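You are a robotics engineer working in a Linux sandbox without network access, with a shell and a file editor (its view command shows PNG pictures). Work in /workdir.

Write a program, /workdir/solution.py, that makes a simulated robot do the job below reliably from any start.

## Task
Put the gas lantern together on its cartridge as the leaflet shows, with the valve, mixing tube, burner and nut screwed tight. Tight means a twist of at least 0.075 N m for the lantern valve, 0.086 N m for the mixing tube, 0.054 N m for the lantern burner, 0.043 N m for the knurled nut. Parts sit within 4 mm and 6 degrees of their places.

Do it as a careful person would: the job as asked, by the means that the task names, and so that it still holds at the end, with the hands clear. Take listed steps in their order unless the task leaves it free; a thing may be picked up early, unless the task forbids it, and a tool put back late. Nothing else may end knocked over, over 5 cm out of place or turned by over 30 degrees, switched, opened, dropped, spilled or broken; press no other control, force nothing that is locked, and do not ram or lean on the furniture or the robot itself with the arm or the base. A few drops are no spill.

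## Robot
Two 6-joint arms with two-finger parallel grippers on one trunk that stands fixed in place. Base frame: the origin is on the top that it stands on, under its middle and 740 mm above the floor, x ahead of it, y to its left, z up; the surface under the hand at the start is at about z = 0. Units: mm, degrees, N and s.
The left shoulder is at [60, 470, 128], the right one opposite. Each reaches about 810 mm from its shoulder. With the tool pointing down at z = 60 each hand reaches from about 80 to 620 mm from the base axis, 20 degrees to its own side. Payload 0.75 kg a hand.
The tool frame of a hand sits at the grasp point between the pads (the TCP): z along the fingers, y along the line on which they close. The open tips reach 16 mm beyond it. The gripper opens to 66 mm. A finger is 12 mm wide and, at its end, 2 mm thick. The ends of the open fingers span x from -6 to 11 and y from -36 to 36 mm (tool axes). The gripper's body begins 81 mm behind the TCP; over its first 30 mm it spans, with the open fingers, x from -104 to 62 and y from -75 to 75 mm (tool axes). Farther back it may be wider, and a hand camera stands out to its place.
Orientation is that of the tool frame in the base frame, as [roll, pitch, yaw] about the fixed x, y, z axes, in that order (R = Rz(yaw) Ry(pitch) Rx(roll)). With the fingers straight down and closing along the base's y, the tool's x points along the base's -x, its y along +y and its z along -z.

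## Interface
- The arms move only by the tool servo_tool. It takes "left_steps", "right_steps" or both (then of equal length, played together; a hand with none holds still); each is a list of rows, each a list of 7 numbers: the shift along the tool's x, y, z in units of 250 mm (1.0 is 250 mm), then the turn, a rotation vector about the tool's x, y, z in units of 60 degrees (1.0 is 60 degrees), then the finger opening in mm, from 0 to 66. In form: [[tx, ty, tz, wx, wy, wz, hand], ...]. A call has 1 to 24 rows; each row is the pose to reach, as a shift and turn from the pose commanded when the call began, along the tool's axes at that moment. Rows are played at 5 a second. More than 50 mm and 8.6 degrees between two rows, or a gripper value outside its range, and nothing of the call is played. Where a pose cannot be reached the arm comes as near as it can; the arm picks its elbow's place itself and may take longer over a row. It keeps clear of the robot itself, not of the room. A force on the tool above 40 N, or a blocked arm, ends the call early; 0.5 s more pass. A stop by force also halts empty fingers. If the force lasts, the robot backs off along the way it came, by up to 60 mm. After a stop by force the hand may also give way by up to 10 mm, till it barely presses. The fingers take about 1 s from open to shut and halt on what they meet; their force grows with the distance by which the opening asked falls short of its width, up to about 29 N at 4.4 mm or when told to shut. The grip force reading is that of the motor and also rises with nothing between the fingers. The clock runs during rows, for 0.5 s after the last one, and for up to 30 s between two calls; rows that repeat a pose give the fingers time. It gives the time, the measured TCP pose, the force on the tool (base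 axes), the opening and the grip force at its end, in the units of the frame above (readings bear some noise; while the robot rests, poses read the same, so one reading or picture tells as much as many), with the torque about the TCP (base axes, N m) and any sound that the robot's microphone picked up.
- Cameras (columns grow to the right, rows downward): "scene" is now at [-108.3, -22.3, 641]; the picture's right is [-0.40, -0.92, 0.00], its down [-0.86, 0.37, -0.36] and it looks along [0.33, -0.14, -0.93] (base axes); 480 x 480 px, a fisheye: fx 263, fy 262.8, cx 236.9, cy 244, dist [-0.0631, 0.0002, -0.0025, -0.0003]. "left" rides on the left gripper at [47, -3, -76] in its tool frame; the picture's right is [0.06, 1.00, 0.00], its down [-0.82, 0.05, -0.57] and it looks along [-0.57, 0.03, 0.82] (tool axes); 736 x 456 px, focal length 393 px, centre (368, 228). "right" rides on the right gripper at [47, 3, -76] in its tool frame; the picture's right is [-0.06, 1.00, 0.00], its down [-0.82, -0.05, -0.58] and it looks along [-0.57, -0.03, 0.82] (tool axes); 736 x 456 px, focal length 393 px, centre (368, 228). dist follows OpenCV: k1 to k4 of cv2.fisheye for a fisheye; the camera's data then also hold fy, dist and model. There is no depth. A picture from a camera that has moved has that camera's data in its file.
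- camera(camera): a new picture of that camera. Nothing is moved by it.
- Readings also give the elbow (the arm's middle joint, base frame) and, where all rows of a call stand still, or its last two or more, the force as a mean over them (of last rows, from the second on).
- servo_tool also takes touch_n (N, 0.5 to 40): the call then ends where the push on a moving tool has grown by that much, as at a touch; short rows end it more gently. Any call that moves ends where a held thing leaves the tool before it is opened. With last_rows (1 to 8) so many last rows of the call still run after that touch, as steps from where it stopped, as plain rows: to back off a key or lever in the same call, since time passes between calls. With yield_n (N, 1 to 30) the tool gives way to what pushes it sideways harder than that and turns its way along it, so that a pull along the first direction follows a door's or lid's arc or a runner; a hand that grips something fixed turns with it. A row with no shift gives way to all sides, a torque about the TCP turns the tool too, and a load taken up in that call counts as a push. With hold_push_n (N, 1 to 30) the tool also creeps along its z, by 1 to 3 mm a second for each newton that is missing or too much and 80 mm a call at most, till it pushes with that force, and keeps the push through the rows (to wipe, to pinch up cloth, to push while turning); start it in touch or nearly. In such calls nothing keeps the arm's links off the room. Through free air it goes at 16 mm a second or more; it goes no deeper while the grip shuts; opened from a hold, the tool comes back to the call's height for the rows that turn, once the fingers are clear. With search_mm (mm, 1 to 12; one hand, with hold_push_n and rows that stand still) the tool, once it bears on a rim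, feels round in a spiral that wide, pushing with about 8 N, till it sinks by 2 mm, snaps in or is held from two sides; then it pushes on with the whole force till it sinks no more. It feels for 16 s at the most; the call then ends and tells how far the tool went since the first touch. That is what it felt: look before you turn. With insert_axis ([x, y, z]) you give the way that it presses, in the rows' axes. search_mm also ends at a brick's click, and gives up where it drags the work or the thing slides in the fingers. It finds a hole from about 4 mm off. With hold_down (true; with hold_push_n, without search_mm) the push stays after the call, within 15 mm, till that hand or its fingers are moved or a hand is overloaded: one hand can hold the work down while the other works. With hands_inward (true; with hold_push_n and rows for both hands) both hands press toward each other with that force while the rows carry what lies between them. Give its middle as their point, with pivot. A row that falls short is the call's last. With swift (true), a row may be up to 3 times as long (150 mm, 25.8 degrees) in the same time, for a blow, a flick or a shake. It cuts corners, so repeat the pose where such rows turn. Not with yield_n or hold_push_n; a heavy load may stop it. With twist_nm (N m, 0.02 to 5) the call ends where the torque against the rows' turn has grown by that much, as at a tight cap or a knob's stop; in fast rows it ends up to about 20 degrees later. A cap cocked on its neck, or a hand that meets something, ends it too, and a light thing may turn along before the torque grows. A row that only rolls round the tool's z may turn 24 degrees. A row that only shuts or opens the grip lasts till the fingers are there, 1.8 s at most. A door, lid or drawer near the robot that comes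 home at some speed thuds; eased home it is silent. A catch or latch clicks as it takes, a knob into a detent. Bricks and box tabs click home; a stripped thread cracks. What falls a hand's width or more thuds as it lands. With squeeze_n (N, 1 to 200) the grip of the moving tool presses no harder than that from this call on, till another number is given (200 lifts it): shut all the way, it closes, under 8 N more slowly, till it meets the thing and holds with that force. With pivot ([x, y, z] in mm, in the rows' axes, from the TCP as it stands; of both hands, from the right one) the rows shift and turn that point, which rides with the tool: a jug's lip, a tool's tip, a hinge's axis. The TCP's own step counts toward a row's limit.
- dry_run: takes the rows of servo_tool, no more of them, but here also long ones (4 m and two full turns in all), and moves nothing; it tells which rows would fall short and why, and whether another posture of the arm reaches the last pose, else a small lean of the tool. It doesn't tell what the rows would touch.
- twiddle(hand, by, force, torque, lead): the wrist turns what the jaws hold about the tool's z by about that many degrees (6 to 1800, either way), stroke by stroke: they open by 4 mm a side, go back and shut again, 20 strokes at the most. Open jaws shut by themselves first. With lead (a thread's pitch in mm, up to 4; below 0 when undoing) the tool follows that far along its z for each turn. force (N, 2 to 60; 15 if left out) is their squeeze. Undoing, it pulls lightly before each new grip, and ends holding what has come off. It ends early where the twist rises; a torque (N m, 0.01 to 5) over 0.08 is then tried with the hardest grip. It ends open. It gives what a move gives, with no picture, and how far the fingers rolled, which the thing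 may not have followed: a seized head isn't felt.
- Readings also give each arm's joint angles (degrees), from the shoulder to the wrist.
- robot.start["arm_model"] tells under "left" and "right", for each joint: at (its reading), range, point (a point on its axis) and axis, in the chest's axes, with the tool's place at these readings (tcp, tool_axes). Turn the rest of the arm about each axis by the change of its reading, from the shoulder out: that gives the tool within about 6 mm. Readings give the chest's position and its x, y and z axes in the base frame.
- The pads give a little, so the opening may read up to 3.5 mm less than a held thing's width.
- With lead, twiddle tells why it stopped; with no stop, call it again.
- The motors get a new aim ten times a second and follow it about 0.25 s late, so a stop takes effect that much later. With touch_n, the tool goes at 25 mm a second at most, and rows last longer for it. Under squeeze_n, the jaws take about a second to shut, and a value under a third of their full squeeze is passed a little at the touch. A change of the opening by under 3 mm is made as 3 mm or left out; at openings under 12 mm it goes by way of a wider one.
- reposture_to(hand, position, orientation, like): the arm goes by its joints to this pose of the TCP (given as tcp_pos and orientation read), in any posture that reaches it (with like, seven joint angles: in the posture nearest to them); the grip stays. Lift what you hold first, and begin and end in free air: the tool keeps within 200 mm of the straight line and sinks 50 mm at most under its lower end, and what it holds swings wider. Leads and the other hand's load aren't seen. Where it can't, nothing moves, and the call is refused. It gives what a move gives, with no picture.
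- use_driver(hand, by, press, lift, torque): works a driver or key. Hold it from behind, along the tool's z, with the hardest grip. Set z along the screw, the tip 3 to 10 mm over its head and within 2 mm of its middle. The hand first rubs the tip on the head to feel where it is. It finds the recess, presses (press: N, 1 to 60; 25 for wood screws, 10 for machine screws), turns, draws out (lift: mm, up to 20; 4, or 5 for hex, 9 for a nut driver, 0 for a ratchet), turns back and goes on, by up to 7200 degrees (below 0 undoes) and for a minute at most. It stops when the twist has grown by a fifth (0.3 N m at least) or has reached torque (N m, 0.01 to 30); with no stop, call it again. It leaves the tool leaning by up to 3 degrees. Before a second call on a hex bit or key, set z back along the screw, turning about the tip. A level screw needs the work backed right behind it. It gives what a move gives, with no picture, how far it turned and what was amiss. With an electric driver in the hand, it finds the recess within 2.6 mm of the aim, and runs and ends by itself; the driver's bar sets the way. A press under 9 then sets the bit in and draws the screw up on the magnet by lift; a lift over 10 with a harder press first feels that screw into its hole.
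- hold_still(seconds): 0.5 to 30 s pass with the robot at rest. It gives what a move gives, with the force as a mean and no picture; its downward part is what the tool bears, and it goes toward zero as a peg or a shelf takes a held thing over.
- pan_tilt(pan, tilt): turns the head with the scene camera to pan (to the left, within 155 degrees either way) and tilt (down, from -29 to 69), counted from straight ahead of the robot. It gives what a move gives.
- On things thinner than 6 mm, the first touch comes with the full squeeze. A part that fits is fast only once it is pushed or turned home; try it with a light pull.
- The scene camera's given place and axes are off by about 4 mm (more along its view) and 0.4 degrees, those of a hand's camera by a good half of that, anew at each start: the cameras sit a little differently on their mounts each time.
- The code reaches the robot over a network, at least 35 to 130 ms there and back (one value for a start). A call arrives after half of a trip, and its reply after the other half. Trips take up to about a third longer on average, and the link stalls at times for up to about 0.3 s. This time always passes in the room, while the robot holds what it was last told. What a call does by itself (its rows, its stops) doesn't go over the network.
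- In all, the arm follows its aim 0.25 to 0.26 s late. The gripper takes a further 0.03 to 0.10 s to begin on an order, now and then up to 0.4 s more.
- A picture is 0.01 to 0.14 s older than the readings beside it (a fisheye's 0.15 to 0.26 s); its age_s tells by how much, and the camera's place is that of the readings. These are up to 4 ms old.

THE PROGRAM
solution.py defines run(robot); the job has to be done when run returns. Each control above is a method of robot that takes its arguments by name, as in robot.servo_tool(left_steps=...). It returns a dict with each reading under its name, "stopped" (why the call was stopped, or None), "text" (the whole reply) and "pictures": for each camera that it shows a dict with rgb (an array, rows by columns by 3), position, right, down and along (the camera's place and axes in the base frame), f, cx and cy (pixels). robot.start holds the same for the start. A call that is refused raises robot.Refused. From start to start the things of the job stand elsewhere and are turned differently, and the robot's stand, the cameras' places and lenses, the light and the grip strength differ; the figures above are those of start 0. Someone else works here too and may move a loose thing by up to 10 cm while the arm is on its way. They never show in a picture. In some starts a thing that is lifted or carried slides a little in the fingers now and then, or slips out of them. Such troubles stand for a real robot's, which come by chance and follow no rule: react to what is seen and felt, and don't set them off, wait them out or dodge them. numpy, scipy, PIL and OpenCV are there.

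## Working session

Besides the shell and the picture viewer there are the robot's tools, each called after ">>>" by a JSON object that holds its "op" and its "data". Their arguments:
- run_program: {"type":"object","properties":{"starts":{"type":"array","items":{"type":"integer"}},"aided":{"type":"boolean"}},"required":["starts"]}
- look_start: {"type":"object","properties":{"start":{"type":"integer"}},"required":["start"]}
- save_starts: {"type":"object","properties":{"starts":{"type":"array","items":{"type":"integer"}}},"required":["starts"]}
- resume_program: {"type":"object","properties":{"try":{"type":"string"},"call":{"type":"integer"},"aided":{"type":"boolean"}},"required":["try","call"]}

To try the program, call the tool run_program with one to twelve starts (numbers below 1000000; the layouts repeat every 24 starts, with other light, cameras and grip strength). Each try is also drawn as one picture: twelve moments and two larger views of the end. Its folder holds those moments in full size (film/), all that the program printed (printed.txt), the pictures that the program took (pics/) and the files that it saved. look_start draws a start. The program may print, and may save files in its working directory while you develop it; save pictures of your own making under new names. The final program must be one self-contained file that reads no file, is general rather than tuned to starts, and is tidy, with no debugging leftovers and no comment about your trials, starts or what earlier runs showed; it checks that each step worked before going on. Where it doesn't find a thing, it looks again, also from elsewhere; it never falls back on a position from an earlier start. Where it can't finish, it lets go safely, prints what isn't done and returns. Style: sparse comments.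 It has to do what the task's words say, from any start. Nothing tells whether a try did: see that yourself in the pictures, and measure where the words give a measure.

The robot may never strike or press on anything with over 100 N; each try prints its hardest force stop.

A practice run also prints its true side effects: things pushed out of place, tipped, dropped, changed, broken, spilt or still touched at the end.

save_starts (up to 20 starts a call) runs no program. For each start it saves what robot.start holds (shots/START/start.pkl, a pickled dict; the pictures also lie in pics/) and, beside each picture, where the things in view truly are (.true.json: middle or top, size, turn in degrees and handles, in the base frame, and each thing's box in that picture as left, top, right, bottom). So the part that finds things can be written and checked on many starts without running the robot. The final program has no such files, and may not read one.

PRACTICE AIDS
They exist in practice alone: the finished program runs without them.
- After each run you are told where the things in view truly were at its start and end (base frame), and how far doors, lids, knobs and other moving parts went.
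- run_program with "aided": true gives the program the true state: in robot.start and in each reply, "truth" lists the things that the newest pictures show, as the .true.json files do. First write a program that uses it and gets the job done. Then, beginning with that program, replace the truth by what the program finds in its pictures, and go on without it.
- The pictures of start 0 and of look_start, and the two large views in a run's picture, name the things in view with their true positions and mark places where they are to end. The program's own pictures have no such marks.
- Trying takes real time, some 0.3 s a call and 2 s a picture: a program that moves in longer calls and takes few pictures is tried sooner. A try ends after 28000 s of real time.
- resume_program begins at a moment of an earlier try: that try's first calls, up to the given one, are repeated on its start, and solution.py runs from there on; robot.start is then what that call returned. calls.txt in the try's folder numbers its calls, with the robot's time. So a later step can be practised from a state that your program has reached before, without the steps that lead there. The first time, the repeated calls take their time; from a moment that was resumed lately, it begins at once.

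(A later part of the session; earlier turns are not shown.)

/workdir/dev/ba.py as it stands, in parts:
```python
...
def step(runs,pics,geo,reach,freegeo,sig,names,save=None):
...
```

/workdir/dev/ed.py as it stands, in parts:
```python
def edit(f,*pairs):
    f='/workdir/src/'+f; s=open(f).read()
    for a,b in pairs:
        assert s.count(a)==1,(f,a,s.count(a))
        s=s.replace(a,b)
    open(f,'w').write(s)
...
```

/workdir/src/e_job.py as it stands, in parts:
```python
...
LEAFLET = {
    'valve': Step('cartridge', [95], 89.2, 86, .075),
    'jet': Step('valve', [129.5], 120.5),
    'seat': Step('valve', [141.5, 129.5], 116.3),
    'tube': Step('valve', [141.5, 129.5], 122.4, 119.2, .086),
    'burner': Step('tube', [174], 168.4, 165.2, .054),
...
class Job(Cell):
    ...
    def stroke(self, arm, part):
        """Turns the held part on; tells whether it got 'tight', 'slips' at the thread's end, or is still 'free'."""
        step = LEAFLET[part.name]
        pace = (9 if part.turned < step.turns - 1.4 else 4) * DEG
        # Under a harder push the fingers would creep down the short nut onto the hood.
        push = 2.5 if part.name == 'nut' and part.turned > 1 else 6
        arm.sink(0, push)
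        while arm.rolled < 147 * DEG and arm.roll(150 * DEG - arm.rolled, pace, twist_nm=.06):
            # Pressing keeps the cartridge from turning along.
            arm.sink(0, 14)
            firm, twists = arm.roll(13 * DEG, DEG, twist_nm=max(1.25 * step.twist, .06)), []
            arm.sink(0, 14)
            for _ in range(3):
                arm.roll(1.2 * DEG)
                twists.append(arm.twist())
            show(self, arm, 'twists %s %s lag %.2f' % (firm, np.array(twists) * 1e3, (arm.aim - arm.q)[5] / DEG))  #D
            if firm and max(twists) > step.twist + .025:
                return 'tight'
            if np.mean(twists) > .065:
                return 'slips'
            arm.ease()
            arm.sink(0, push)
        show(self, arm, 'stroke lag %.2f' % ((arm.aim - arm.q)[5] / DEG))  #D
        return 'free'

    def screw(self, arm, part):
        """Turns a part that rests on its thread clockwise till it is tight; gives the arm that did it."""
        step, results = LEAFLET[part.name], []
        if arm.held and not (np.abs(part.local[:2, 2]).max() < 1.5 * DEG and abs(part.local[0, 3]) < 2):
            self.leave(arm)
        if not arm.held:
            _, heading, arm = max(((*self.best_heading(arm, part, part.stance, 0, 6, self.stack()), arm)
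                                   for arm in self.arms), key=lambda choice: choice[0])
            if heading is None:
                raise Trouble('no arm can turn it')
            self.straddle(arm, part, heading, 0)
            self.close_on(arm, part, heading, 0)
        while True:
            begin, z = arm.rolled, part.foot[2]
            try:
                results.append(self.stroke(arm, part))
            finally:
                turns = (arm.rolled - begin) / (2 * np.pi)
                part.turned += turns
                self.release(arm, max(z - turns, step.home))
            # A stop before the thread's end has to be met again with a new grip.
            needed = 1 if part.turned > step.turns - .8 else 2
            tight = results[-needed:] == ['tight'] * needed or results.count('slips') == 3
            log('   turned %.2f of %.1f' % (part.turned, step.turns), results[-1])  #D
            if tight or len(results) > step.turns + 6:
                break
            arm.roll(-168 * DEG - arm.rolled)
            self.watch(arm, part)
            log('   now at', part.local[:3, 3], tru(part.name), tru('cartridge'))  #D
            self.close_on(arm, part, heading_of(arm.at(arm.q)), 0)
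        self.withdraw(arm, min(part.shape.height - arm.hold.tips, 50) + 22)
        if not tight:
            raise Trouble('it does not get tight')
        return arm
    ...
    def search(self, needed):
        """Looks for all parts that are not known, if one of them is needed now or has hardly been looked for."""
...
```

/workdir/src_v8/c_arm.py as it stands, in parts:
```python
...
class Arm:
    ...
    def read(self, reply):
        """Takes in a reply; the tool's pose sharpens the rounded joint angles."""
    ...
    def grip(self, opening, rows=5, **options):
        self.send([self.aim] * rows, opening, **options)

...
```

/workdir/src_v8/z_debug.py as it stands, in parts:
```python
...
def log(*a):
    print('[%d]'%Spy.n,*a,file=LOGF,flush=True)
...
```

```bash
cd /workdir && grep -h "twists\|turned \|CHECKPOINT \(valve\|tube\|burner\|nut\)$\|now at" runs/056_start74/log.txt | sed 's/  */ /g' | cut -c1-200
```

```text
[73] turned 0.41 of 3.2 free
[75] now at [-0.06 0.27 88.82] T([162.0, 45.0] z[89.0, 133.0] y-58.0 t0 @75) T([178.0, 50.0] z[0.0, 95.0] y-90.0 t0 @75)
[86] turned 1.30 of 3.2 free
[88] now at [-0.12 0.29 87.81] T([167.0, 41.0] z[88.0, 132.0] y-16.0 t0 @88) T([178.0, 50.0] z[0.0, 95.0] y-90.0 t0 @88)
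[100] turned 2.18 of 3.2 free
[102] now at [-0.06 0.33 86.96] T([175.0, 42.0] z[87.0, 131.0] y29.0 t0 @102) T([179.0, 50.0] z[0.0, 95.0] y-90.0 t0 @102)
[121] twists True [133.75 85.89 150.74] lag -1.21 foot [-0.17 0.67 85.75] lag1 1.5 q6 -124.6 Mz 0.14 w 15.2
[123] turned 2.99 of 3.2 tight
[125] CHECKPOINT valve
[228] turned 0.41 of 3.2 free
[230] now at [ -0.25 0.05 122.17] T([170.0, 50.0] z[122.0, 177.0] y91.0 t0 @230) T([178.0, 50.0] z[0.0, 95.0] y-89.0 t0 @230)
[240] turned 1.30 of 3.2 free
[242] now at [ -0.21 0.02 121.47] T([170.0, 51.0] z[121.0, 176.0] y133.0 t0 @242) T([178.0, 51.0] z[0.0, 95.0] y-89.0 t0 @242)
[251] turned 2.18 of 3.2 free
[253] now at [ -0.2 0.06 120.54] T([170.0, 51.0] z[120.0, 175.0] y179.0 t0 @253) T([178.0, 51.0] z[0.0, 95.0] y-89.0 t0 @253)
[272] twists False [22.96 24.66 6.69] lag -0.38 foot [ -0.29 -0.1 119.2 ] lag1 1.5 q6 -153.4 Mz 0.04 w 27.1
[276] turned 3.07 of 3.2 free
[278] now at [ 0.31 -0.51 119.25] T([170.0, 50.0] z[119.0, 174.0] y-109.0 t0 @278) T([179.0, 50.0] z[0.0, 95.0] y-90.0 t0 @278)
[305] twists True [136.77 18.94 17.33] lag -0.59 foot [ -1.17 -0.64 116.68] lag1 1.4 q6 73.6 Mz 0.01 w 26.0
[307] turned 3.33 of 3.2 tight
[309] CHECKPOINT tube
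[339] turned 0.41 of 3.2 free
[341] now at [ 0.35 -0.21 168.76] T([173.0, 51.0] z[168.0, 262.0] y95.0 t0 @341) T([182.0, 49.0] z[0.0, 95.0] y-102.0 t0 @341)
[350] turned 1.29 of 3.2 free
[352] now at [ 0.29 -0.21 167.94] T([173.0, 52.0] z[167.0, 261.0] y138.0 t0 @352) T([182.0, 50.0] z[0.0, 95.0] y-102.0 t0 @352)
[361] turned 2.18 of 3.2 free
[363] now at [ 0.3 -0.21 167.15] T([173.0, 52.0] z[166.0, 260.0] y-179.0 t0 @363) T([182.0, 50.0] z[0.0, 95.0] y-102.0 t0 @363)
[383] twists True [143.17 120.08 90.87] lag -1.09 foot [ 0.81 -0.12 166.22] lag1 1.5 q6 -143.5 Mz 0.12 w 23.2
[385] turned 3.04 of 3.2 tight
[387] CHECKPOINT burner
[619] turned 0.41 of 6.7 free
[621] now at [ -0.53 -0.49 256.13] T([173.0, 52.0] z[255.0, 275.0] y91.0 t0 @621) T([182.0, 50.0] z[0.0, 95.0] y-101.0 t0 @621)
[630] turned 1.29 of 6.7 free
[632] now at [ -0.45 -0.4 255.32] T([173.0, 52.0] z[254.0, 274.0] y133.0 t0 @632) T([182.0, 50.0] z[0.0, 95.0] y-101.0 t0 @632)
[641] turned 2.18 of 6.7 free
[643] now at [ -0.38 -0.32 254.54] T([174.0, 52.0] z[253.0, 273.0] y177.0 t0 @643) T([182.0, 50.0] z[0.0, 95.0] y-102.0 t0 @643)
[653] turned 3.06 of 6.7 free
[655] now at [ -0.39 -0.3 253.77] T([173.0, 52.0] z[252.0, 272.0] y-142.0 t0 @655) T([182.0, 50.0] z[0.0, 95.0] y-102.0 t0 @655)
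[666] turned 3.94 of 6.7 free
[668] now at [ -0.29 -0.28 252.86] T([174.0, 52.0] z[252.0, 272.0] y-99.0 t0 @668) T([182.0, 50.0] z[0.0, 95.0] y-102.0 t0 @668)
[680] turned 4.82 of 6.7 free
[682] now at [ -0.18 -0.23 251.88] T([174.0, 52.0] z[251.0, 271.0] y-57.0 t0 @682) T([182.0, 50.0] z[0.0, 95.0] y-102.0 t0 @682)
[692] turned 5.70 of 6.7 free
[694] now at [ -0.17 -0.19 251.04] T([174.0, 52.0] z[250.0, 270.0] y-13.0 t0 @694) T([182.0, 50.0] z[0.0, 95.0] y-102.0 t0 @694)
[712] twists True [ 45.3 102.2 112.96] lag -0.70 foot [ -0.3 -0.27 250.12] lag1 1.5 q6 37.0 Mz 0.12 w 24.8
[714] turned 6.07 of 6.7 tight
[716] CHECKPOINT nut
```

```bash
cd /workdir && cat > dev/tw.py <<'E'
import re,glob,sys,numpy as np
rows=[]
for d in sorted(glob.glob('/workdir/runs/04[7]_*')+glob.glob('/workdir/runs/05[26-9]_*')+glob.glob('/workdir/runs/06*')):
    try: L=open(d+'/log.txt').read().split('\n')
    except: continue
    cur=[]
    for l in L:
        m=re.search(r'twists (\w+) \[(.*?)\] lag (\S+)',l)
        if m: cur.append([m[1]=='True',[float(x) for x in m[2].split()],float(m[3]),None])
        m=re.search(r'turned ([\d.]+) of ([\d.]+) (\w+)',l)
        if m and cur and cur[-1][3] is None: cur[-1][3]=(float(m[1]),m[3])
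        m=re.search(r'CHECKPOINT (valve|tube|burner|nut)$',l.strip())
        if m:
            for i,c in enumerate(cur): rows.append((m[1],d.split('/')[-1],i==len(cur)-1,*c))
            cur=[]
for name in ('valve','tube','burner','nut'):
    R=[r for r in rows if r[0]==name]
    fin=np.array([r[4][:3] for r in R if r[2]])
    print(name,'final n',len(fin),'mean',fin.mean(0).round(),'sd',fin.std(0).round(),'sd within',np.sqrt(fin.var(1,ddof=1).mean()).round(),'means sorted',np.sort(fin.mean(1)).round())
    for r in R:
        if not r[2]: print('   non-final',r[1],r[3:])
E
python3 dev/tw.py
```

```text
valve final n 36 mean [106. 114. 126.] sd [37. 37. 29.] sd within 31.0 means sorted [ 53.  62.  70.  79.  81.  95.  99. 100. 101. 102. 103. 104. 104. 106.
 106. 109. 117. 120. 123. 125. 126. 128. 129. 129. 129. 130. 131. 133.
 134. 137. 139. 141. 143. 147. 153. 160.]
   non-final 047_start50 (False, [-0.92, -47.08, -18.24], -1.01, None)
   non-final 052_start59 (False, [24.45, 14.11, -45.08], -0.56, None)
   non-final 056_start82 (True, [56.07, 82.31, 91.4], 0.82, (3.05, 'slips'))
   non-final 056_start82 (True, [87.54, 73.54, 83.97], 0.98, (3.09, 'slips'))
tube final n 36 mean [108. 135. 142.] sd [39. 32. 35.] sd within 38.0 means sorted [ 58.  93. 104. 106. 106. 108. 111. 114. 114. 115. 115. 116. 119. 120.
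 122. 123. 125. 127. 128. 129. 131. 132. 132. 133. 137. 138. 141. 143.
 143. 153. 156. 158. 161. 163. 167. 183.]
   non-final 047_start46 (True, [100.08, 110.74, 100.62], 1.01, (3.09, 'slips'))
   non-final 047_start46 (True, [89.74, 99.76, 79.92], 1.21, (3.13, 'slips'))
   non-final 047_start53 (False, [20.74, 12.24, 41.21], -0.7, (3.07, 'free'))
   non-final 047_start55 (False, [6.75, 19.38, 13.57], -0.86, None)
   non-final 052_start61 (True, [-0.11, 10.92, 11.16], 0.2, (3.07, 'free'))
   non-final 052_start61 (True, [70.31, 29.78, 90.26], 0.3, None)
   non-final 052_start61 (False, [30.98, -29.32, 19.74], 0.09, None)
   non-final 052_start65 (False, [20.86, 29.84, 33.76], -0.47, (3.06, 'free'))
   non-final 056_start131 (False, [-14.86, 12.21, 41.8], -0.74, (3.06, 'free'))
   non-final 056_start74 (False, [22.96, 24.66, 6.69], -0.38, (3.07, 'free'))
   non-final 056_start82 (False, [122.0, 138.15, 161.64], 1.0, (3.35, 'slips'))
burner final n 36 mean [62. 89. 96.] sd [30. 22. 29.] sd within 32.0 means sorted [ 34.  58.  61.  61.  67.  68.  70.  70.  71.  71.  76.  76.  78.  79.
  79.  79.  81.  81.  83.  83.  84.  85.  85.  85.  88.  89.  89.  90.
  90.  94. 102. 103. 113. 114. 117. 118.]
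   non-final 047_start36 (True, [56.57, 41.63, 76.24], -1.29, None)
   non-final 047_start36 (True, [66.32, 70.28, 46.48], -1.3, None)
   non-final 047_start47 (True, [68.65, 57.18, 78.67], -1.41, (3.0, 'slips'))
   non-final 047_start48 (True, [54.22, 48.3, 44.6], -1.13, None)
   non-final 047_start52 (True, [44.91, 45.8, 54.18], -1.16, None)
   non-final 047_start54 (True, [65.6, 52.48, 55.73], -1.04, None)
   non-final 047_start54 (True, [24.21, 65.04, 77.71], -0.9, None)
   non-final 047_start55 (True, [39.9, 68.45, 57.77], -1.37, None)
   non-final 052_start60 (True, [73.44, 64.06, 35.56], -1.06, None)
   non-final 056_start72 (True, [35.63, 72.11, 60.69], -1.16, None)
nut final n 36 mean [ 72.  94. 105.] sd [32. 33. 38.] sd within 34.0 means sorted [ 42.  47.  50.  57.  58.  63.  73.  75.  75.  79.  79.  81.  83.  84.
  85.  86.  87.  87.  91.  92.  92.  93.  94.  95.  96. 107. 108. 108.
 109. 110. 111. 116. 124. 132. 138. 147.]
   non-final 047_start55 (True, [36.84, 46.11, 46.67], -1.37, None)
   non-final 047_start55 (True, [46.29, 54.01, 57.23], -1.1, None)
   non-final 052_start64 (False, [43.05, 33.94, 33.52], -0.96, None)
   non-final 056_start72 (True, [4.06, 10.0, 40.31], -0.28, None)
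```

```bash
cd /workdir && for r in 056_start82 047_start46 047_start55; do echo $r; grep -h "twists\|turned [23]\.[0-9]* of 3\|CHECKPOINT \(valve\|tube\|burner\|nut\)$\|now at\|inspect" runs/$r/log.txt | sed 's/  */ /g; s/\.0,/,/g; s/\.0\]/]/g' | awk '/CHECKPOINT tube/{print;exit}{print}' | cut -c1-170; done; grep -h -m2 "torque" runs/056_start82/log.txt | cut -c1-400; grep -m3 -i "commanded" runs/056_start82/calls.txt | cut -c1-300
```

```text
056_start82
[73] now at [-0.05 -0.21 89.02] T([122, -106] z[89, 133] y-58.0 t0 @73) T([122, -101] z[0, 95] y90.0 t0 @73)
[87] now at [-0.02 -0.21 88.25] T([127, -110] z[88, 132] y-15.0 t0 @87) T([121, -100] z[0, 95] y90.0 t0 @87)
[99] turned 2.18 of 3.2 free
[101] now at [-0.05 -0.19 87.31] T([135, -109] z[87, 131] y31.0 t0 @101) T([122, -101] z[0, 95] y91.0 t0 @101)
[119] twists True [56.07 82.31 91.4 ] lag 0.82 foot [-0.05 0.33 84.88] lag1 1.3 q6 145.4 Mz 0.11 w 15.1
[121] turned 3.05 of 3.2 slips
[123] now at [ 0.11 0.19 86.2 ] T([140, -99] z[86, 130] y101.0 t0 @123) T([122, -101] z[0, 95] y91.0 t0 @123)
[141] twists True [87.54 73.54 83.97] lag 0.98 foot [ 0.65 0.35 84.65] lag1 1.3 q6 -154.4 Mz 0.1 w 15.1
[143] turned 3.09 of 3.2 slips
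[145] now at [ 0.03 0.16 86.23] T([140, -99] z[86, 130] y100.0 t0 @145) T([122, -101] z[0, 95] y91.0 t0 @145)
[163] twists True [146.64 117.39 123.69] lag 1.21 foot [ 0.11 0.09 84.71] lag1 1.3 q6 -153.2 Mz 0.12 w 15.1
[165] turned 3.13 of 3.2 tight
[167] inspect [-0.06 0.2 0.06] [ 0.08 -0.3 ] T([140, -99] z[86, 130] y100.0 t0 @167) T([122, -101] z[0, 95] y91.0 t0 @167)
[167] CHECKPOINT valve
[196] inspect [ 0.01 -0. 0.13] [-0.03 -0.13] T([130, -100] z[120, 141] y48.0 t0 @196) T([122, -101] z[0, 95] y91.0 t0 @196)
[231] inspect [-0.05 0.39 0.35] [0.04 0.07] T([130, -100] z[116, 131] y179.0 t0 @231) T([122, -101] z[0, 95] y91.0 t0 @231)
[265] now at [ 0.15 0.06 122.06] T([130, -100] z[122, 177] y-97.0 t0 @265) T([121, -100] z[0, 95] y91.0 t0 @265)
[278] now at [ 0.07 0.13 121.31] T([130, -100] z[121, 176] y-55.0 t0 @278) T([121, -100] z[0, 95] y91.0 t0 @278)
[287] turned 2.18 of 3.2 free
[289] now at [ 0.07 0.07 120.29] T([129, -101] z[120, 175] y-12.0 t0 @289) T([121, -101] z[0, 95] y91.0 t0 @289)
[301] turned 3.06 of 3.2 free
[303] now at [ -0.25 0.56 119.3 ] T([129, -101] z[119, 174] y73.0 t0 @303) T([121, -101] z[0, 95] y90.0 t0 @303)
[318] twists False [122. 138.15 161.64] lag 1.00 foot [ -0.21 0.88 116.7 ] lag1 1.3 q6 -64.9 Mz 0.13 w 26.3
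[320] turned 3.35 of 3.2 slips
[322] now at [ -0.35 0.32 119.41] T([130, -101] z[119, 174] y37.0 t0 @322) T([121, -101] z[0, 95] y88.0 t0 @322)
[339] twists True [ 97.8 111.24 110.46] lag 1.18 foot [ 0.26 1.12 117.49] lag1 1.4 q6 -155.2 Mz 0.1 w 26.3
[341] turned 3.38 of 3.2 tight
[343] inspect [-0.32 0.44 0.75] [ 0.08 -0.05] T([130, -102] z[119, 174] y37.0 t0 @343) T([121, -101] z[0, 95] y88.0 t0 @343)
[343] CHECKPOINT tube
047_start46
[70] now at [-0.02 0.32 88.68] T([179, 4] z[89, 133] y114.0 t0 @70) T([179, 0] z[0, 95] y-90.0 t0 @70)
[84] now at [-0.04 0.36 87.76] T([175, 9] z[88, 132] y156.0 t0 @84) T([179, 0] z[0, 95] y-90.0 t0 @84)
[100] turned 2.19 of 3.2 free
[102] now at [-0.09 0.37 87.06] T([168, 9] z[87, 131] y-159.0 t0 @102) T([179, 0] z[0, 95] y-90.0 t0 @102)
[123] twists True [123.96 183.64 132.4 ] lag -1.48 foot [ 0.29 0.32 84.24] lag1 1.6 q6 -121.2 Mz 0.15 w 15.0
[125] turned 2.99 of 3.2 tight
[127] inspect [ 0.06 0.2 -0.37] [-0.15 0. ] T([162, 0] z[86, 130] y-91.0 t0 @127) T([180, 0] z[0, 95] y-90.0 t0 @127)
[127] CHECKPOINT valve
[157] inspect [0.06 0.03 0.55] [0.02 0.09] T([171, 0] z[120, 141] y-107.0 t0 @157) T([180, 0] z[0, 95] y-90.0 t0 @157)
[190] inspect [-0.56 -0.14 0.28] [-0.08 -0.07] T([171, 0] z[116, 131] y-45.0 t0 @190) T([180, 0] z[0, 95] y-90.0 t0 @190)
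[246] now at [ -0.18 -0.41 122.93] T([170, 1] z[122, 177] y89.0 t0 @246) T([179, 1] z[0, 95] y-90.0 t0 @246)
[258] now at [ -0.16 -0.33 122.11] T([170, 1] z[121, 176] y131.0 t0 @258) T([179, 1] z[0, 95] y-90.0 t0 @258)
[270] turned 2.18 of 3.2 free
[272] now at [ -0.17 -0.29 121.3 ] T([168, 3] z[120, 175] y179.0 t0 @272) T([177, 2] z[0, 95] y-93.0 t0 @272)
[286] turned 3.06 of 3.2 free
[288] now at [ -0.16 -0.24 120.4 ] T([168, 3] z[119, 174] y-140.0 t0 @288) T([177, 3] z[0, 95] y-93.0 t0 @288)
[304] twists True [100.08 110.74 100.62] lag 1.01 foot [ 0.37 -0.03 118.98] lag1 1.5 q6 -156.3 Mz 0.12 w 26.5
[306] turned 3.09 of 3.2 slips
[308] now at [ -0.15 -0.22 120.53] T([169, 3] z[119, 174] y-142.0 t0 @308) T([178, 3] z[0, 95] y-92.0 t0 @308)
[330] twists True [89.74 99.76 79.92] lag 1.21 foot [ 0.36 -0.19 118.74] lag1 1.7 q6 -156.7 Mz 0.12 w 26.5
[332] turned 3.13 of 3.2 slips
[334] now at [ -0.11 -0.17 120.61] T([169, 2] z[119, 174] y-141.0 t0 @334) T([177, 2] z[0, 95] y-91.0 t0 @334)
[370] twists True [ 29.23 140.25 109.4 ] lag 1.19 foot [ 0.44 0.56 118.19] lag1 1.7 q6 -158.5 Mz 0.14 w 26.5
[372] turned 3.15 of 3.2 tight
[374] inspect [-0.16 -0.26 1.67] [ 0.13 -0.08] T([171, 2] z[119, 174] y-141.0 t0 @374) T([180, 2] z[0, 95] y-90.0 t0 @374)
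[374] CHECKPOINT tube
047_start55
[108] now at [ 0.04 0.21 88.96] T([176, 58] z[89, 133] y142.0 t0 @108) T([179, 50] z[0, 95] y-90.0 t0 @108)
[121] now at [-0. 0.26 88.17] T([170, 60] z[88, 132] y-175.0 t0 @121) T([179, 51] z[0, 95] y-90.0 t0 @121)
[133] turned 2.16 of 3.2 free
[135] now at [-0.03 0.23 87.41] T([163, 57] z[87, 131] y-132.0 t0 @135) T([179, 51] z[0, 95] y-90.0 t0 @135)
[154] twists True [165.11 128.71 187.31] lag -1.53 foot [ 0.67 0.33 86.1 ] lag1 1.5 q6 -146.9 Mz 0.16 w 15.0
[156] turned 3.04 of 3.2 tight
[158] inspect [0.28 0.28 0.05] [0.05 0.13] T([161, 50] z[86, 130] y-81.0 t0 @158) T([179, 52] z[0, 95] y-89.0 t0 @158)
[158] CHECKPOINT valve
[196] inspect [-0.02 -0.03 0.49] [-0.08 0.03] T([170, 52] z[120, 141] y-105.0 t0 @196) T([179, 52] z[0, 95] y-89.0 t0 @196)
[227] inspect [ 0.23 -0.17 0.24] [-0.14 0.16] T([171, 52] z[116, 131] y-69.0 t0 @227) T([179, 52] z[0, 95] y-89.0 t0 @227)
[274] now at [ -0.12 -0.27 122.28] T([170, 53] z[122, 177] y121.0 t0 @274) T([178, 53] z[0, 95] y-89.0 t0 @274)
[287] now at [ -0.07 -0.21 121.24] T([170, 53] z[121, 176] y163.0 t0 @287) T([178, 53] z[0, 95] y-90.0 t0 @287)
[296] turned 2.17 of 3.2 free
[298] now at [ -0.09 -0.2 120.44] T([170, 53] z[120, 175] y-155.0 t0 @298) T([178, 53] z[0, 95] y-90.0 t0 @298)
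[312] turned 3.05 of 3.2 free
[314] now at [ -0.09 -0.16 119.59] T([170, 53] z[119, 174] y-113.0 t0 @314) T([178, 53] z[0, 95] y-90.0 t0 @314)
[329] twists False [ 6.75 19.38 13.57] lag -0.86 foot [ -0.16 0.06 119.15] lag1 1.6 q6 149.5 Mz 0.02 w 27.1
[341] twists True [ 46.76 190.12 157.75] lag -1.47 foot [ 0.39 -0.29 119.13] lag1 1.5 q6 124.5 Mz 0.2 w 27.1
[343] turned 3.17 of 3.2 tight
[345] inspect [-0.16 0.02 0.44] [0.14 0.15] T([171, 53] z[119, 174] y-124.0 t0 @345) T([179, 53] z[0, 95] y-90.0 t0 @345)
[345] CHECKPOINT tube
[110]    REPLY servo_tool stopped in row 14 (right hand): the torque grew by the amount asked; the commanded pose is []
[112]    REPLY servo_tool stopped in row 5 (right hand): the torque grew by the amount asked; the commanded pose is  []
```

```bash
cd /workdir && sed -n 105,123p runs/056_start74/poses.txt | cut -c1-150; grep -n "" runs/056_start74/calls.txt | sed -n 108,124p | cut -c1-160
cat > solution.py <<'E'
import numpy as np
np.set_printoptions(suppress=True, precision=0, linewidth=200)
def run(robot):
    for side in ('left','right'):
        print(side, robot.start[side+'_gripper_width'])
    side='left' if robot.start['left_gripper_width']<20 else 'right'
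    w=0
    def rd(r): return 1e3*r[side+'_wrist_torque'][2]
    for sec in (.5,.8,3,8):
        v=np.array([rd(robot.hold_still(seconds=sec)) for _ in range(12)]); print(sec,v,v.mean().round(),v.std(ddof=1).round())
    for n in (2,8,24):
        v=np.array([rd(robot.servo_tool(**{side+'_steps':[[0,0,0,0,0,0,0]]*n})) for _ in range(12)]); print('rows',n,v,v.mean().round(),v.std(ddof=1).round())
    print(robot.hold_still(seconds=1)['text'])
    for k in range(12):
        r=robot.servo_tool(**{side+'_steps':[[0,0,0,0,0,1/60,0],[0,0,0,0,0,2/60,0],[0,0,0,0,0,2/60,0]]})
        v=np.array([rd(robot.hold_still(seconds=.5)) for _ in range(8)]); print('roll',r[side+'_joint angles'][6],v,v.mean().round())
E
```

```text
135 l play<send<poise [191.5, 203.9, 32.1] [-180.0, -1.3, 170.7] F [0.2, -1.6, -1.2] w 26.2
136 l play<send<poise [191.7, 204.2, 32.3] [-180.0, -1.4, 170.9] F [-0.5, 0.7, -2.3] w 26.2
137 l play<send<poise [191.8, 203.4, 32.5] [-179.8, -1.4, 170.7] F [0.6, -0.9, -1.9] w 26.2
138 l play<send<sink [191.5, 203.6, 30.7] [179.9, -1.6, 170.7] F [-1.2, 1.5, 1.6] w 26.2
139 l play<send<ease [191.3, 203.5, 30.7] [-180.0, -1.8, 170.6] F [-1.8, 1.4, -0.9] w 26.2
140 l play<send<grip [191.4, 203.5, 30.8] [-179.9, -1.8, 170.7] F [1.5, -2.4, 0.0] w 11.2
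141 l play<send<follow [190.6, 204.5, 41.8] [179.9, -1.9, 170.6] F [0.2, -0.5, -4.3] w 11.2
142 l play<send<follow [189.9, 204.3, 67.5] [-179.8, -2.0, 170.6] F [-0.6, -0.7, -3.9] w 11.2
144 l play<send<follow [200.9, 68.9, 170.3] [-177.8, -2.1, 104.8] F [-2.9, 6.4, -1.9] w 11.2
146 l play<send<follow [200.9, 69.0, 170.5] [-177.8, -2.2, 104.8] F [-1.6, 2.1, -2.4] w 11.2
147 l play<send<follow [172.7, 56.3, 167.0] [-177.8, -2.2, 104.8] F [-1.9, 6.1, -1.1] w 11.2
149 l play<send<poise [172.6, 53.9, 160.1] [-178.2, -1.1, 104.8] F [0.4, -1.4, -1.0] w 11.2
150 l play<send<poise [171.9, 56.5, 158.0] [-178.2, -1.7, 104.8] F [-0.1, 1.7, -1.2] w 11.2
151 l play<send<poise [172.3, 55.0, 157.9] [-178.1, -1.2, 104.7] F [-0.3, 0.9, -0.5] w 11.2
152 l play<send<poise [171.8, 56.6, 158.5] [-178.0, -1.6, 104.7] F [-1.3, 2.1, -3.3] w 11.2
153 l play<send<sink [172.4, 55.2, 148.5] [-178.1, -2.7, 104.7] F [-0.5, 2.1, 0.0] w 11.2
155 l play<send<sink [172.4, 54.9, 146.3] [-178.0, -3.0, 104.7] F [-1.3, 4.2, 2.1] w 11.2
156 l play<send<ease [172.4, 54.6, 146.3] [-178.0, -2.8, 104.7] F [0.5, -6.1, -0.2] w 11.2
157 l play<send<grip [172.4, 55.1, 146.6] [-178.0, -3.0, 104.7] F [-0.2, 2.1, -1.5] w 26.2
108:108 266.4 s servo_tool
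109:109 271.6 s servo_tool
110:110 276.8 s servo_tool
111:111 282.0 s servo_tool
112:112 284.6 s servo_tool
113:113 286.2 s servo_tool
114:114 287.4 s servo_tool
115:115 289.0 s servo_tool
116:116 290.0 s servo_tool
117:117 291.4 s hold_still
118:118 292.3 s servo_tool
119:119 293.7 s hold_still
120:120 294.7 s servo_tool
121:121 296.1 s hold_still
122:122 297.0 s servo_tool
123:123 298.8 s servo_tool
124:124 300.4 s servo_tool
```

>>> {"op": "resume_program", "data": {"try": "056_start74", "call": 121, "aided": true}}

```text
start 74: the program ran to its end; ended at 692 s after 193 calls; force stops 0; side effects: lan valve is still touched; picture: runs/057_start74/film.png
truly, at the start (base frame, mm): globe seat middle [12.0, 214.0, 8.0], turned -75.0 degrees; mesh mantle middle [102.0, 313.0, 15.0], turned -57.0 degrees; wire guard middle [241.0, -128.0, 36.0], turned -112.0 degrees; glass globe middle [251.0, -295.0, 50.0], turned -66.0 degrees; heat shield middle [129.0, -80.0, 7.0], turned -103.0 degrees; lantern hood middle [87.0, -234.0, 13.0], turned -61.0 degrees; lantern valve middle [-13.0, 113.0, 22.0], turned -70.0 degrees; mixing tube middle [265.0, 229.0, 28.0], turned -63.0 degrees; lantern burner middle [237.0, 337.0, 47.0], turned -77.0 degrees; knurled nut middle [22.0, -134.0, 10.0], turned -103.0 degrees; lantern leaflet middle [462.0, -256.0, 133.0], turned -102.0 degrees; gas cartridge middle [178.0, 50.0, 48.0], turned -90.0 degrees; jet holder middle [190.0, 199.0, 6.0], turned -101.0 degrees
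truly, at the end (base frame, mm): globe seat middle [12.0, 214.0, 8.0], turned -75.0 degrees; mesh mantle middle [102.0, 313.0, 15.0], turned -57.0 degrees; wire guard middle [241.0, -128.0, 36.0], turned -112.0 degrees; glass globe middle [251.0, -295.0, 50.0], turned -66.0 degrees; heat shield middle [129.0, -80.0, 7.0], turned -103.0 degrees; lantern hood middle [87.0, -234.0, 13.0], turned -61.0 degrees; lantern valve middle [180.0, 51.0, 108.0], turned 95.0 degrees; mixing tube middle [265.0, 229.0, 28.0], turned -63.0 degrees; lantern burner middle [237.0, 337.0, 47.0], turned -77.0 degrees; knurled nut middle [22.0, -134.0, 10.0], turned -103.0 degrees; gas cartridge middle [179.0, 50.0, 48.0], turned -90.0 degrees; jet holder middle [190.0, 199.0, 6.0], turned -101.0 degrees; lantern leaflet middle [462.0, -256.0, 133.0], turned -102.0 degrees
left 15.2
right 66.0
0.5 [130. 130. 120. 100. 120. 110. 100. 110.  90. 110.  60.  90.] 106.0 20.0
0.8 [ 80.  90.  80.  60.  60.  50.  40.  70.  50. 100.  30.  30.] 62.0 23.0
3 [40. 50. 40. 30. 60. 30. 30. 80. 50. 20. 40. 50.] 43.0 16.0
8 [ 40.  10.  60.  20.  20.  50.  40.  30. -10.  20.  20.  40.] 28.0 19.0
rows 2 [40. 40. 20. 30. 50. 50. 20. 30. 30. 30. 50. 30.] 35.0 11.0
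rows 8 [30. 20. 20. 30. 10. 20. 50. 50. 30. 40. 20. 30.] 29.0 12.0
rows 24 [30. 20. 50.  0. 70. 60. 20. 10. 30. 20. 50. 10.] 31.0 22.0
time_s: 575.0
left_tcp_pos: [173.6, 54.9, 134.2]
left_orientation: [-179.6, 2.4, -18.7]
left_ft_force: [-0.9, 3.2, 10.7]
left_mean force: [-0.33, 2.23, 10.78]
left_wrist_torque: [0.0, 0.0, -0.01]
left_gripper_width: 15.2
left_gripper_force: 27.0
left_joint angles: [73.9, 16.7, 0.0, 85.7, 1.7, 79.3, -125.2]
left_elbow: [99.8, 331.9, 398.0]
right_tcp_pos: [250.0, -482.0, 254.7]
right_orientation: [-175.5, 3.0, 179.7]
right_ft_force: [0.1, -0.5, 0.8]
right_mean force: [0.06, 0.08, -0.04]
right_wrist_torque: [0.0, -0.03, 0.02]
right_gripper_width: 66.0
right_gripper_force: 0.1
right_joint angles: [1.2, -33.7, 0.0, 115.5, -4.6, 95.4, 1.1]
right_elbow: [-56.9, -473.1, 410.9]
chest position: [0.1, 0.1, 127.9]
chest axes: [[1.0, 0.0, 0.0001], [0.0, 1.0, 0.0], [-0.0001, 0.0, 1.0]]
head pan, tilt: [-16.8, 68.8]
roll -126.4 [150. 160.  90. 120.  90. 100.  70. 110.] 111.0
roll -128.6 [120.  90.  70.  70. 100.  60.  70.  80.] 82.0
roll -131.1 [100.  80.  50.  60.  70.  40.  60.  20.] 60.0
roll -132.8 [120. 100.  70. 110.  70.  60.  60.  50.] 80.0
roll -134.8 [100. 100.  60.  90.  60.  50.  60.  60.] 72.0
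roll -136.8 [ 80. 100.  70.  20.  40.  70.  30.  60.] 59.0
roll -139.1 [ 30.  20.  60. -40. -20. -20.  10. -20.] 2.0
roll -141.3 [  0. -20.  10.  20. -20.  20. -40. -50.] -10.0
roll -142.9 [ 50.  40.  40.  20.  40.  80.  10. -30.] 31.0
roll -144.6 [ 80. 110. 130. 120.  80.  10. 100.  50.] 85.0
roll -146.4 [100. 110.  90.  90.  90.  80. 100.  90.] 94.0
roll -148.6 [140. 150. 140. 100. 130.  80.  80. 120.] 118.0
```

```bash
cd /workdir && rm -rf src_v9 && cp -r src src_v9 && cat > /tmp/e.py <<'E'
exec(open('dev/ed.py').read())
edit('e_job.py',
("""            if firm and max(twists) > step.twist + .025:
""","""            if firm and np.mean(twists) > step.twist + .01:
"""),
("""        step, results = LEAFLET[part.name], []
""","""        step, strokes, stops = LEAFLET[part.name], 0, []
"""),
("""                results.append(self.stroke(arm, part))
""","""                result, strokes = self.stroke(arm, part), strokes + 1
"""),
("""            # A stop before the thread's end has to be met again with a new grip.
            needed = 1 if part.turned > step.turns - .8 else 2
            tight = results[-needed:] == ['tight'] * needed or results.count('slips') == 3
            log('   turned %.2f of %.1f' % (part.turned, step.turns), results[-1])  #D
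            if tight or len(results) > step.turns + 6:
""","""            # A stop is the thread's end only if a new grip soon meets it again.
            stops = (stops if turns < .15 else []) + [result] * (result != 'free')
            tight = len(stops) + ('tight' in stops) > 2
            log('   turned %.2f of %.1f' % (part.turned, step.turns), result)  #D
            if tight or strokes > step.turns + 7:
"""))
E
python3 /tmp/e.py && ./build.sh src/z_debug.py dev/x6.py && cat dev/x6.py && cat dev/sum.sh && python3 -c "import ast;ast.parse(open('solution.py').read())"
```

```text
def run(robot):
    robot=Spy(robot)
    try:
        c=restore(CP,robot) if 'CP' in globals() else Job(robot)
        for a in c.arms:
            if a.held and a.view is None:
                a.view=View(robot.start['pictures'][a.side]); a.view.arm=a; a.view.cover([apply(inv(a.eye.local), o) for o in Fingers(a.width).outlines])
        if 'patch' in globals(): patch(c)
        c.work()
        robot.camera(camera='scene')
        log('END',[n for n in LEAFLET if not c.parts[n].done],'cpu',time.process_time())
    finally: flush()
#!/bin/bash
# sum.sh batch : troubles and oddities
for d in /workdir/runs/$1_*; do s=${d##*start}; o=$(/workdir/lg.sh $1_$s . 'fit|->|poise|travel| off |CHECK|now at|miss' 130 | grep -E 'TROUBLE|truth|CAUGHT|GONE|WRONG|MISSING|LYING|regrip|REPLY|lay_out' | grep -v -E 'torque grew|held thing left the tool$' | sed 's/< assemble//; s/T(\[[^)]*z\[0, 95\].*//' | head -${2:-10}); g=$(awk '/ gate foot/{n++} END{print n}' $d/log.txt); echo "== $s gates $g"; [ -n "$o" ] && echo "$o"; done
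```

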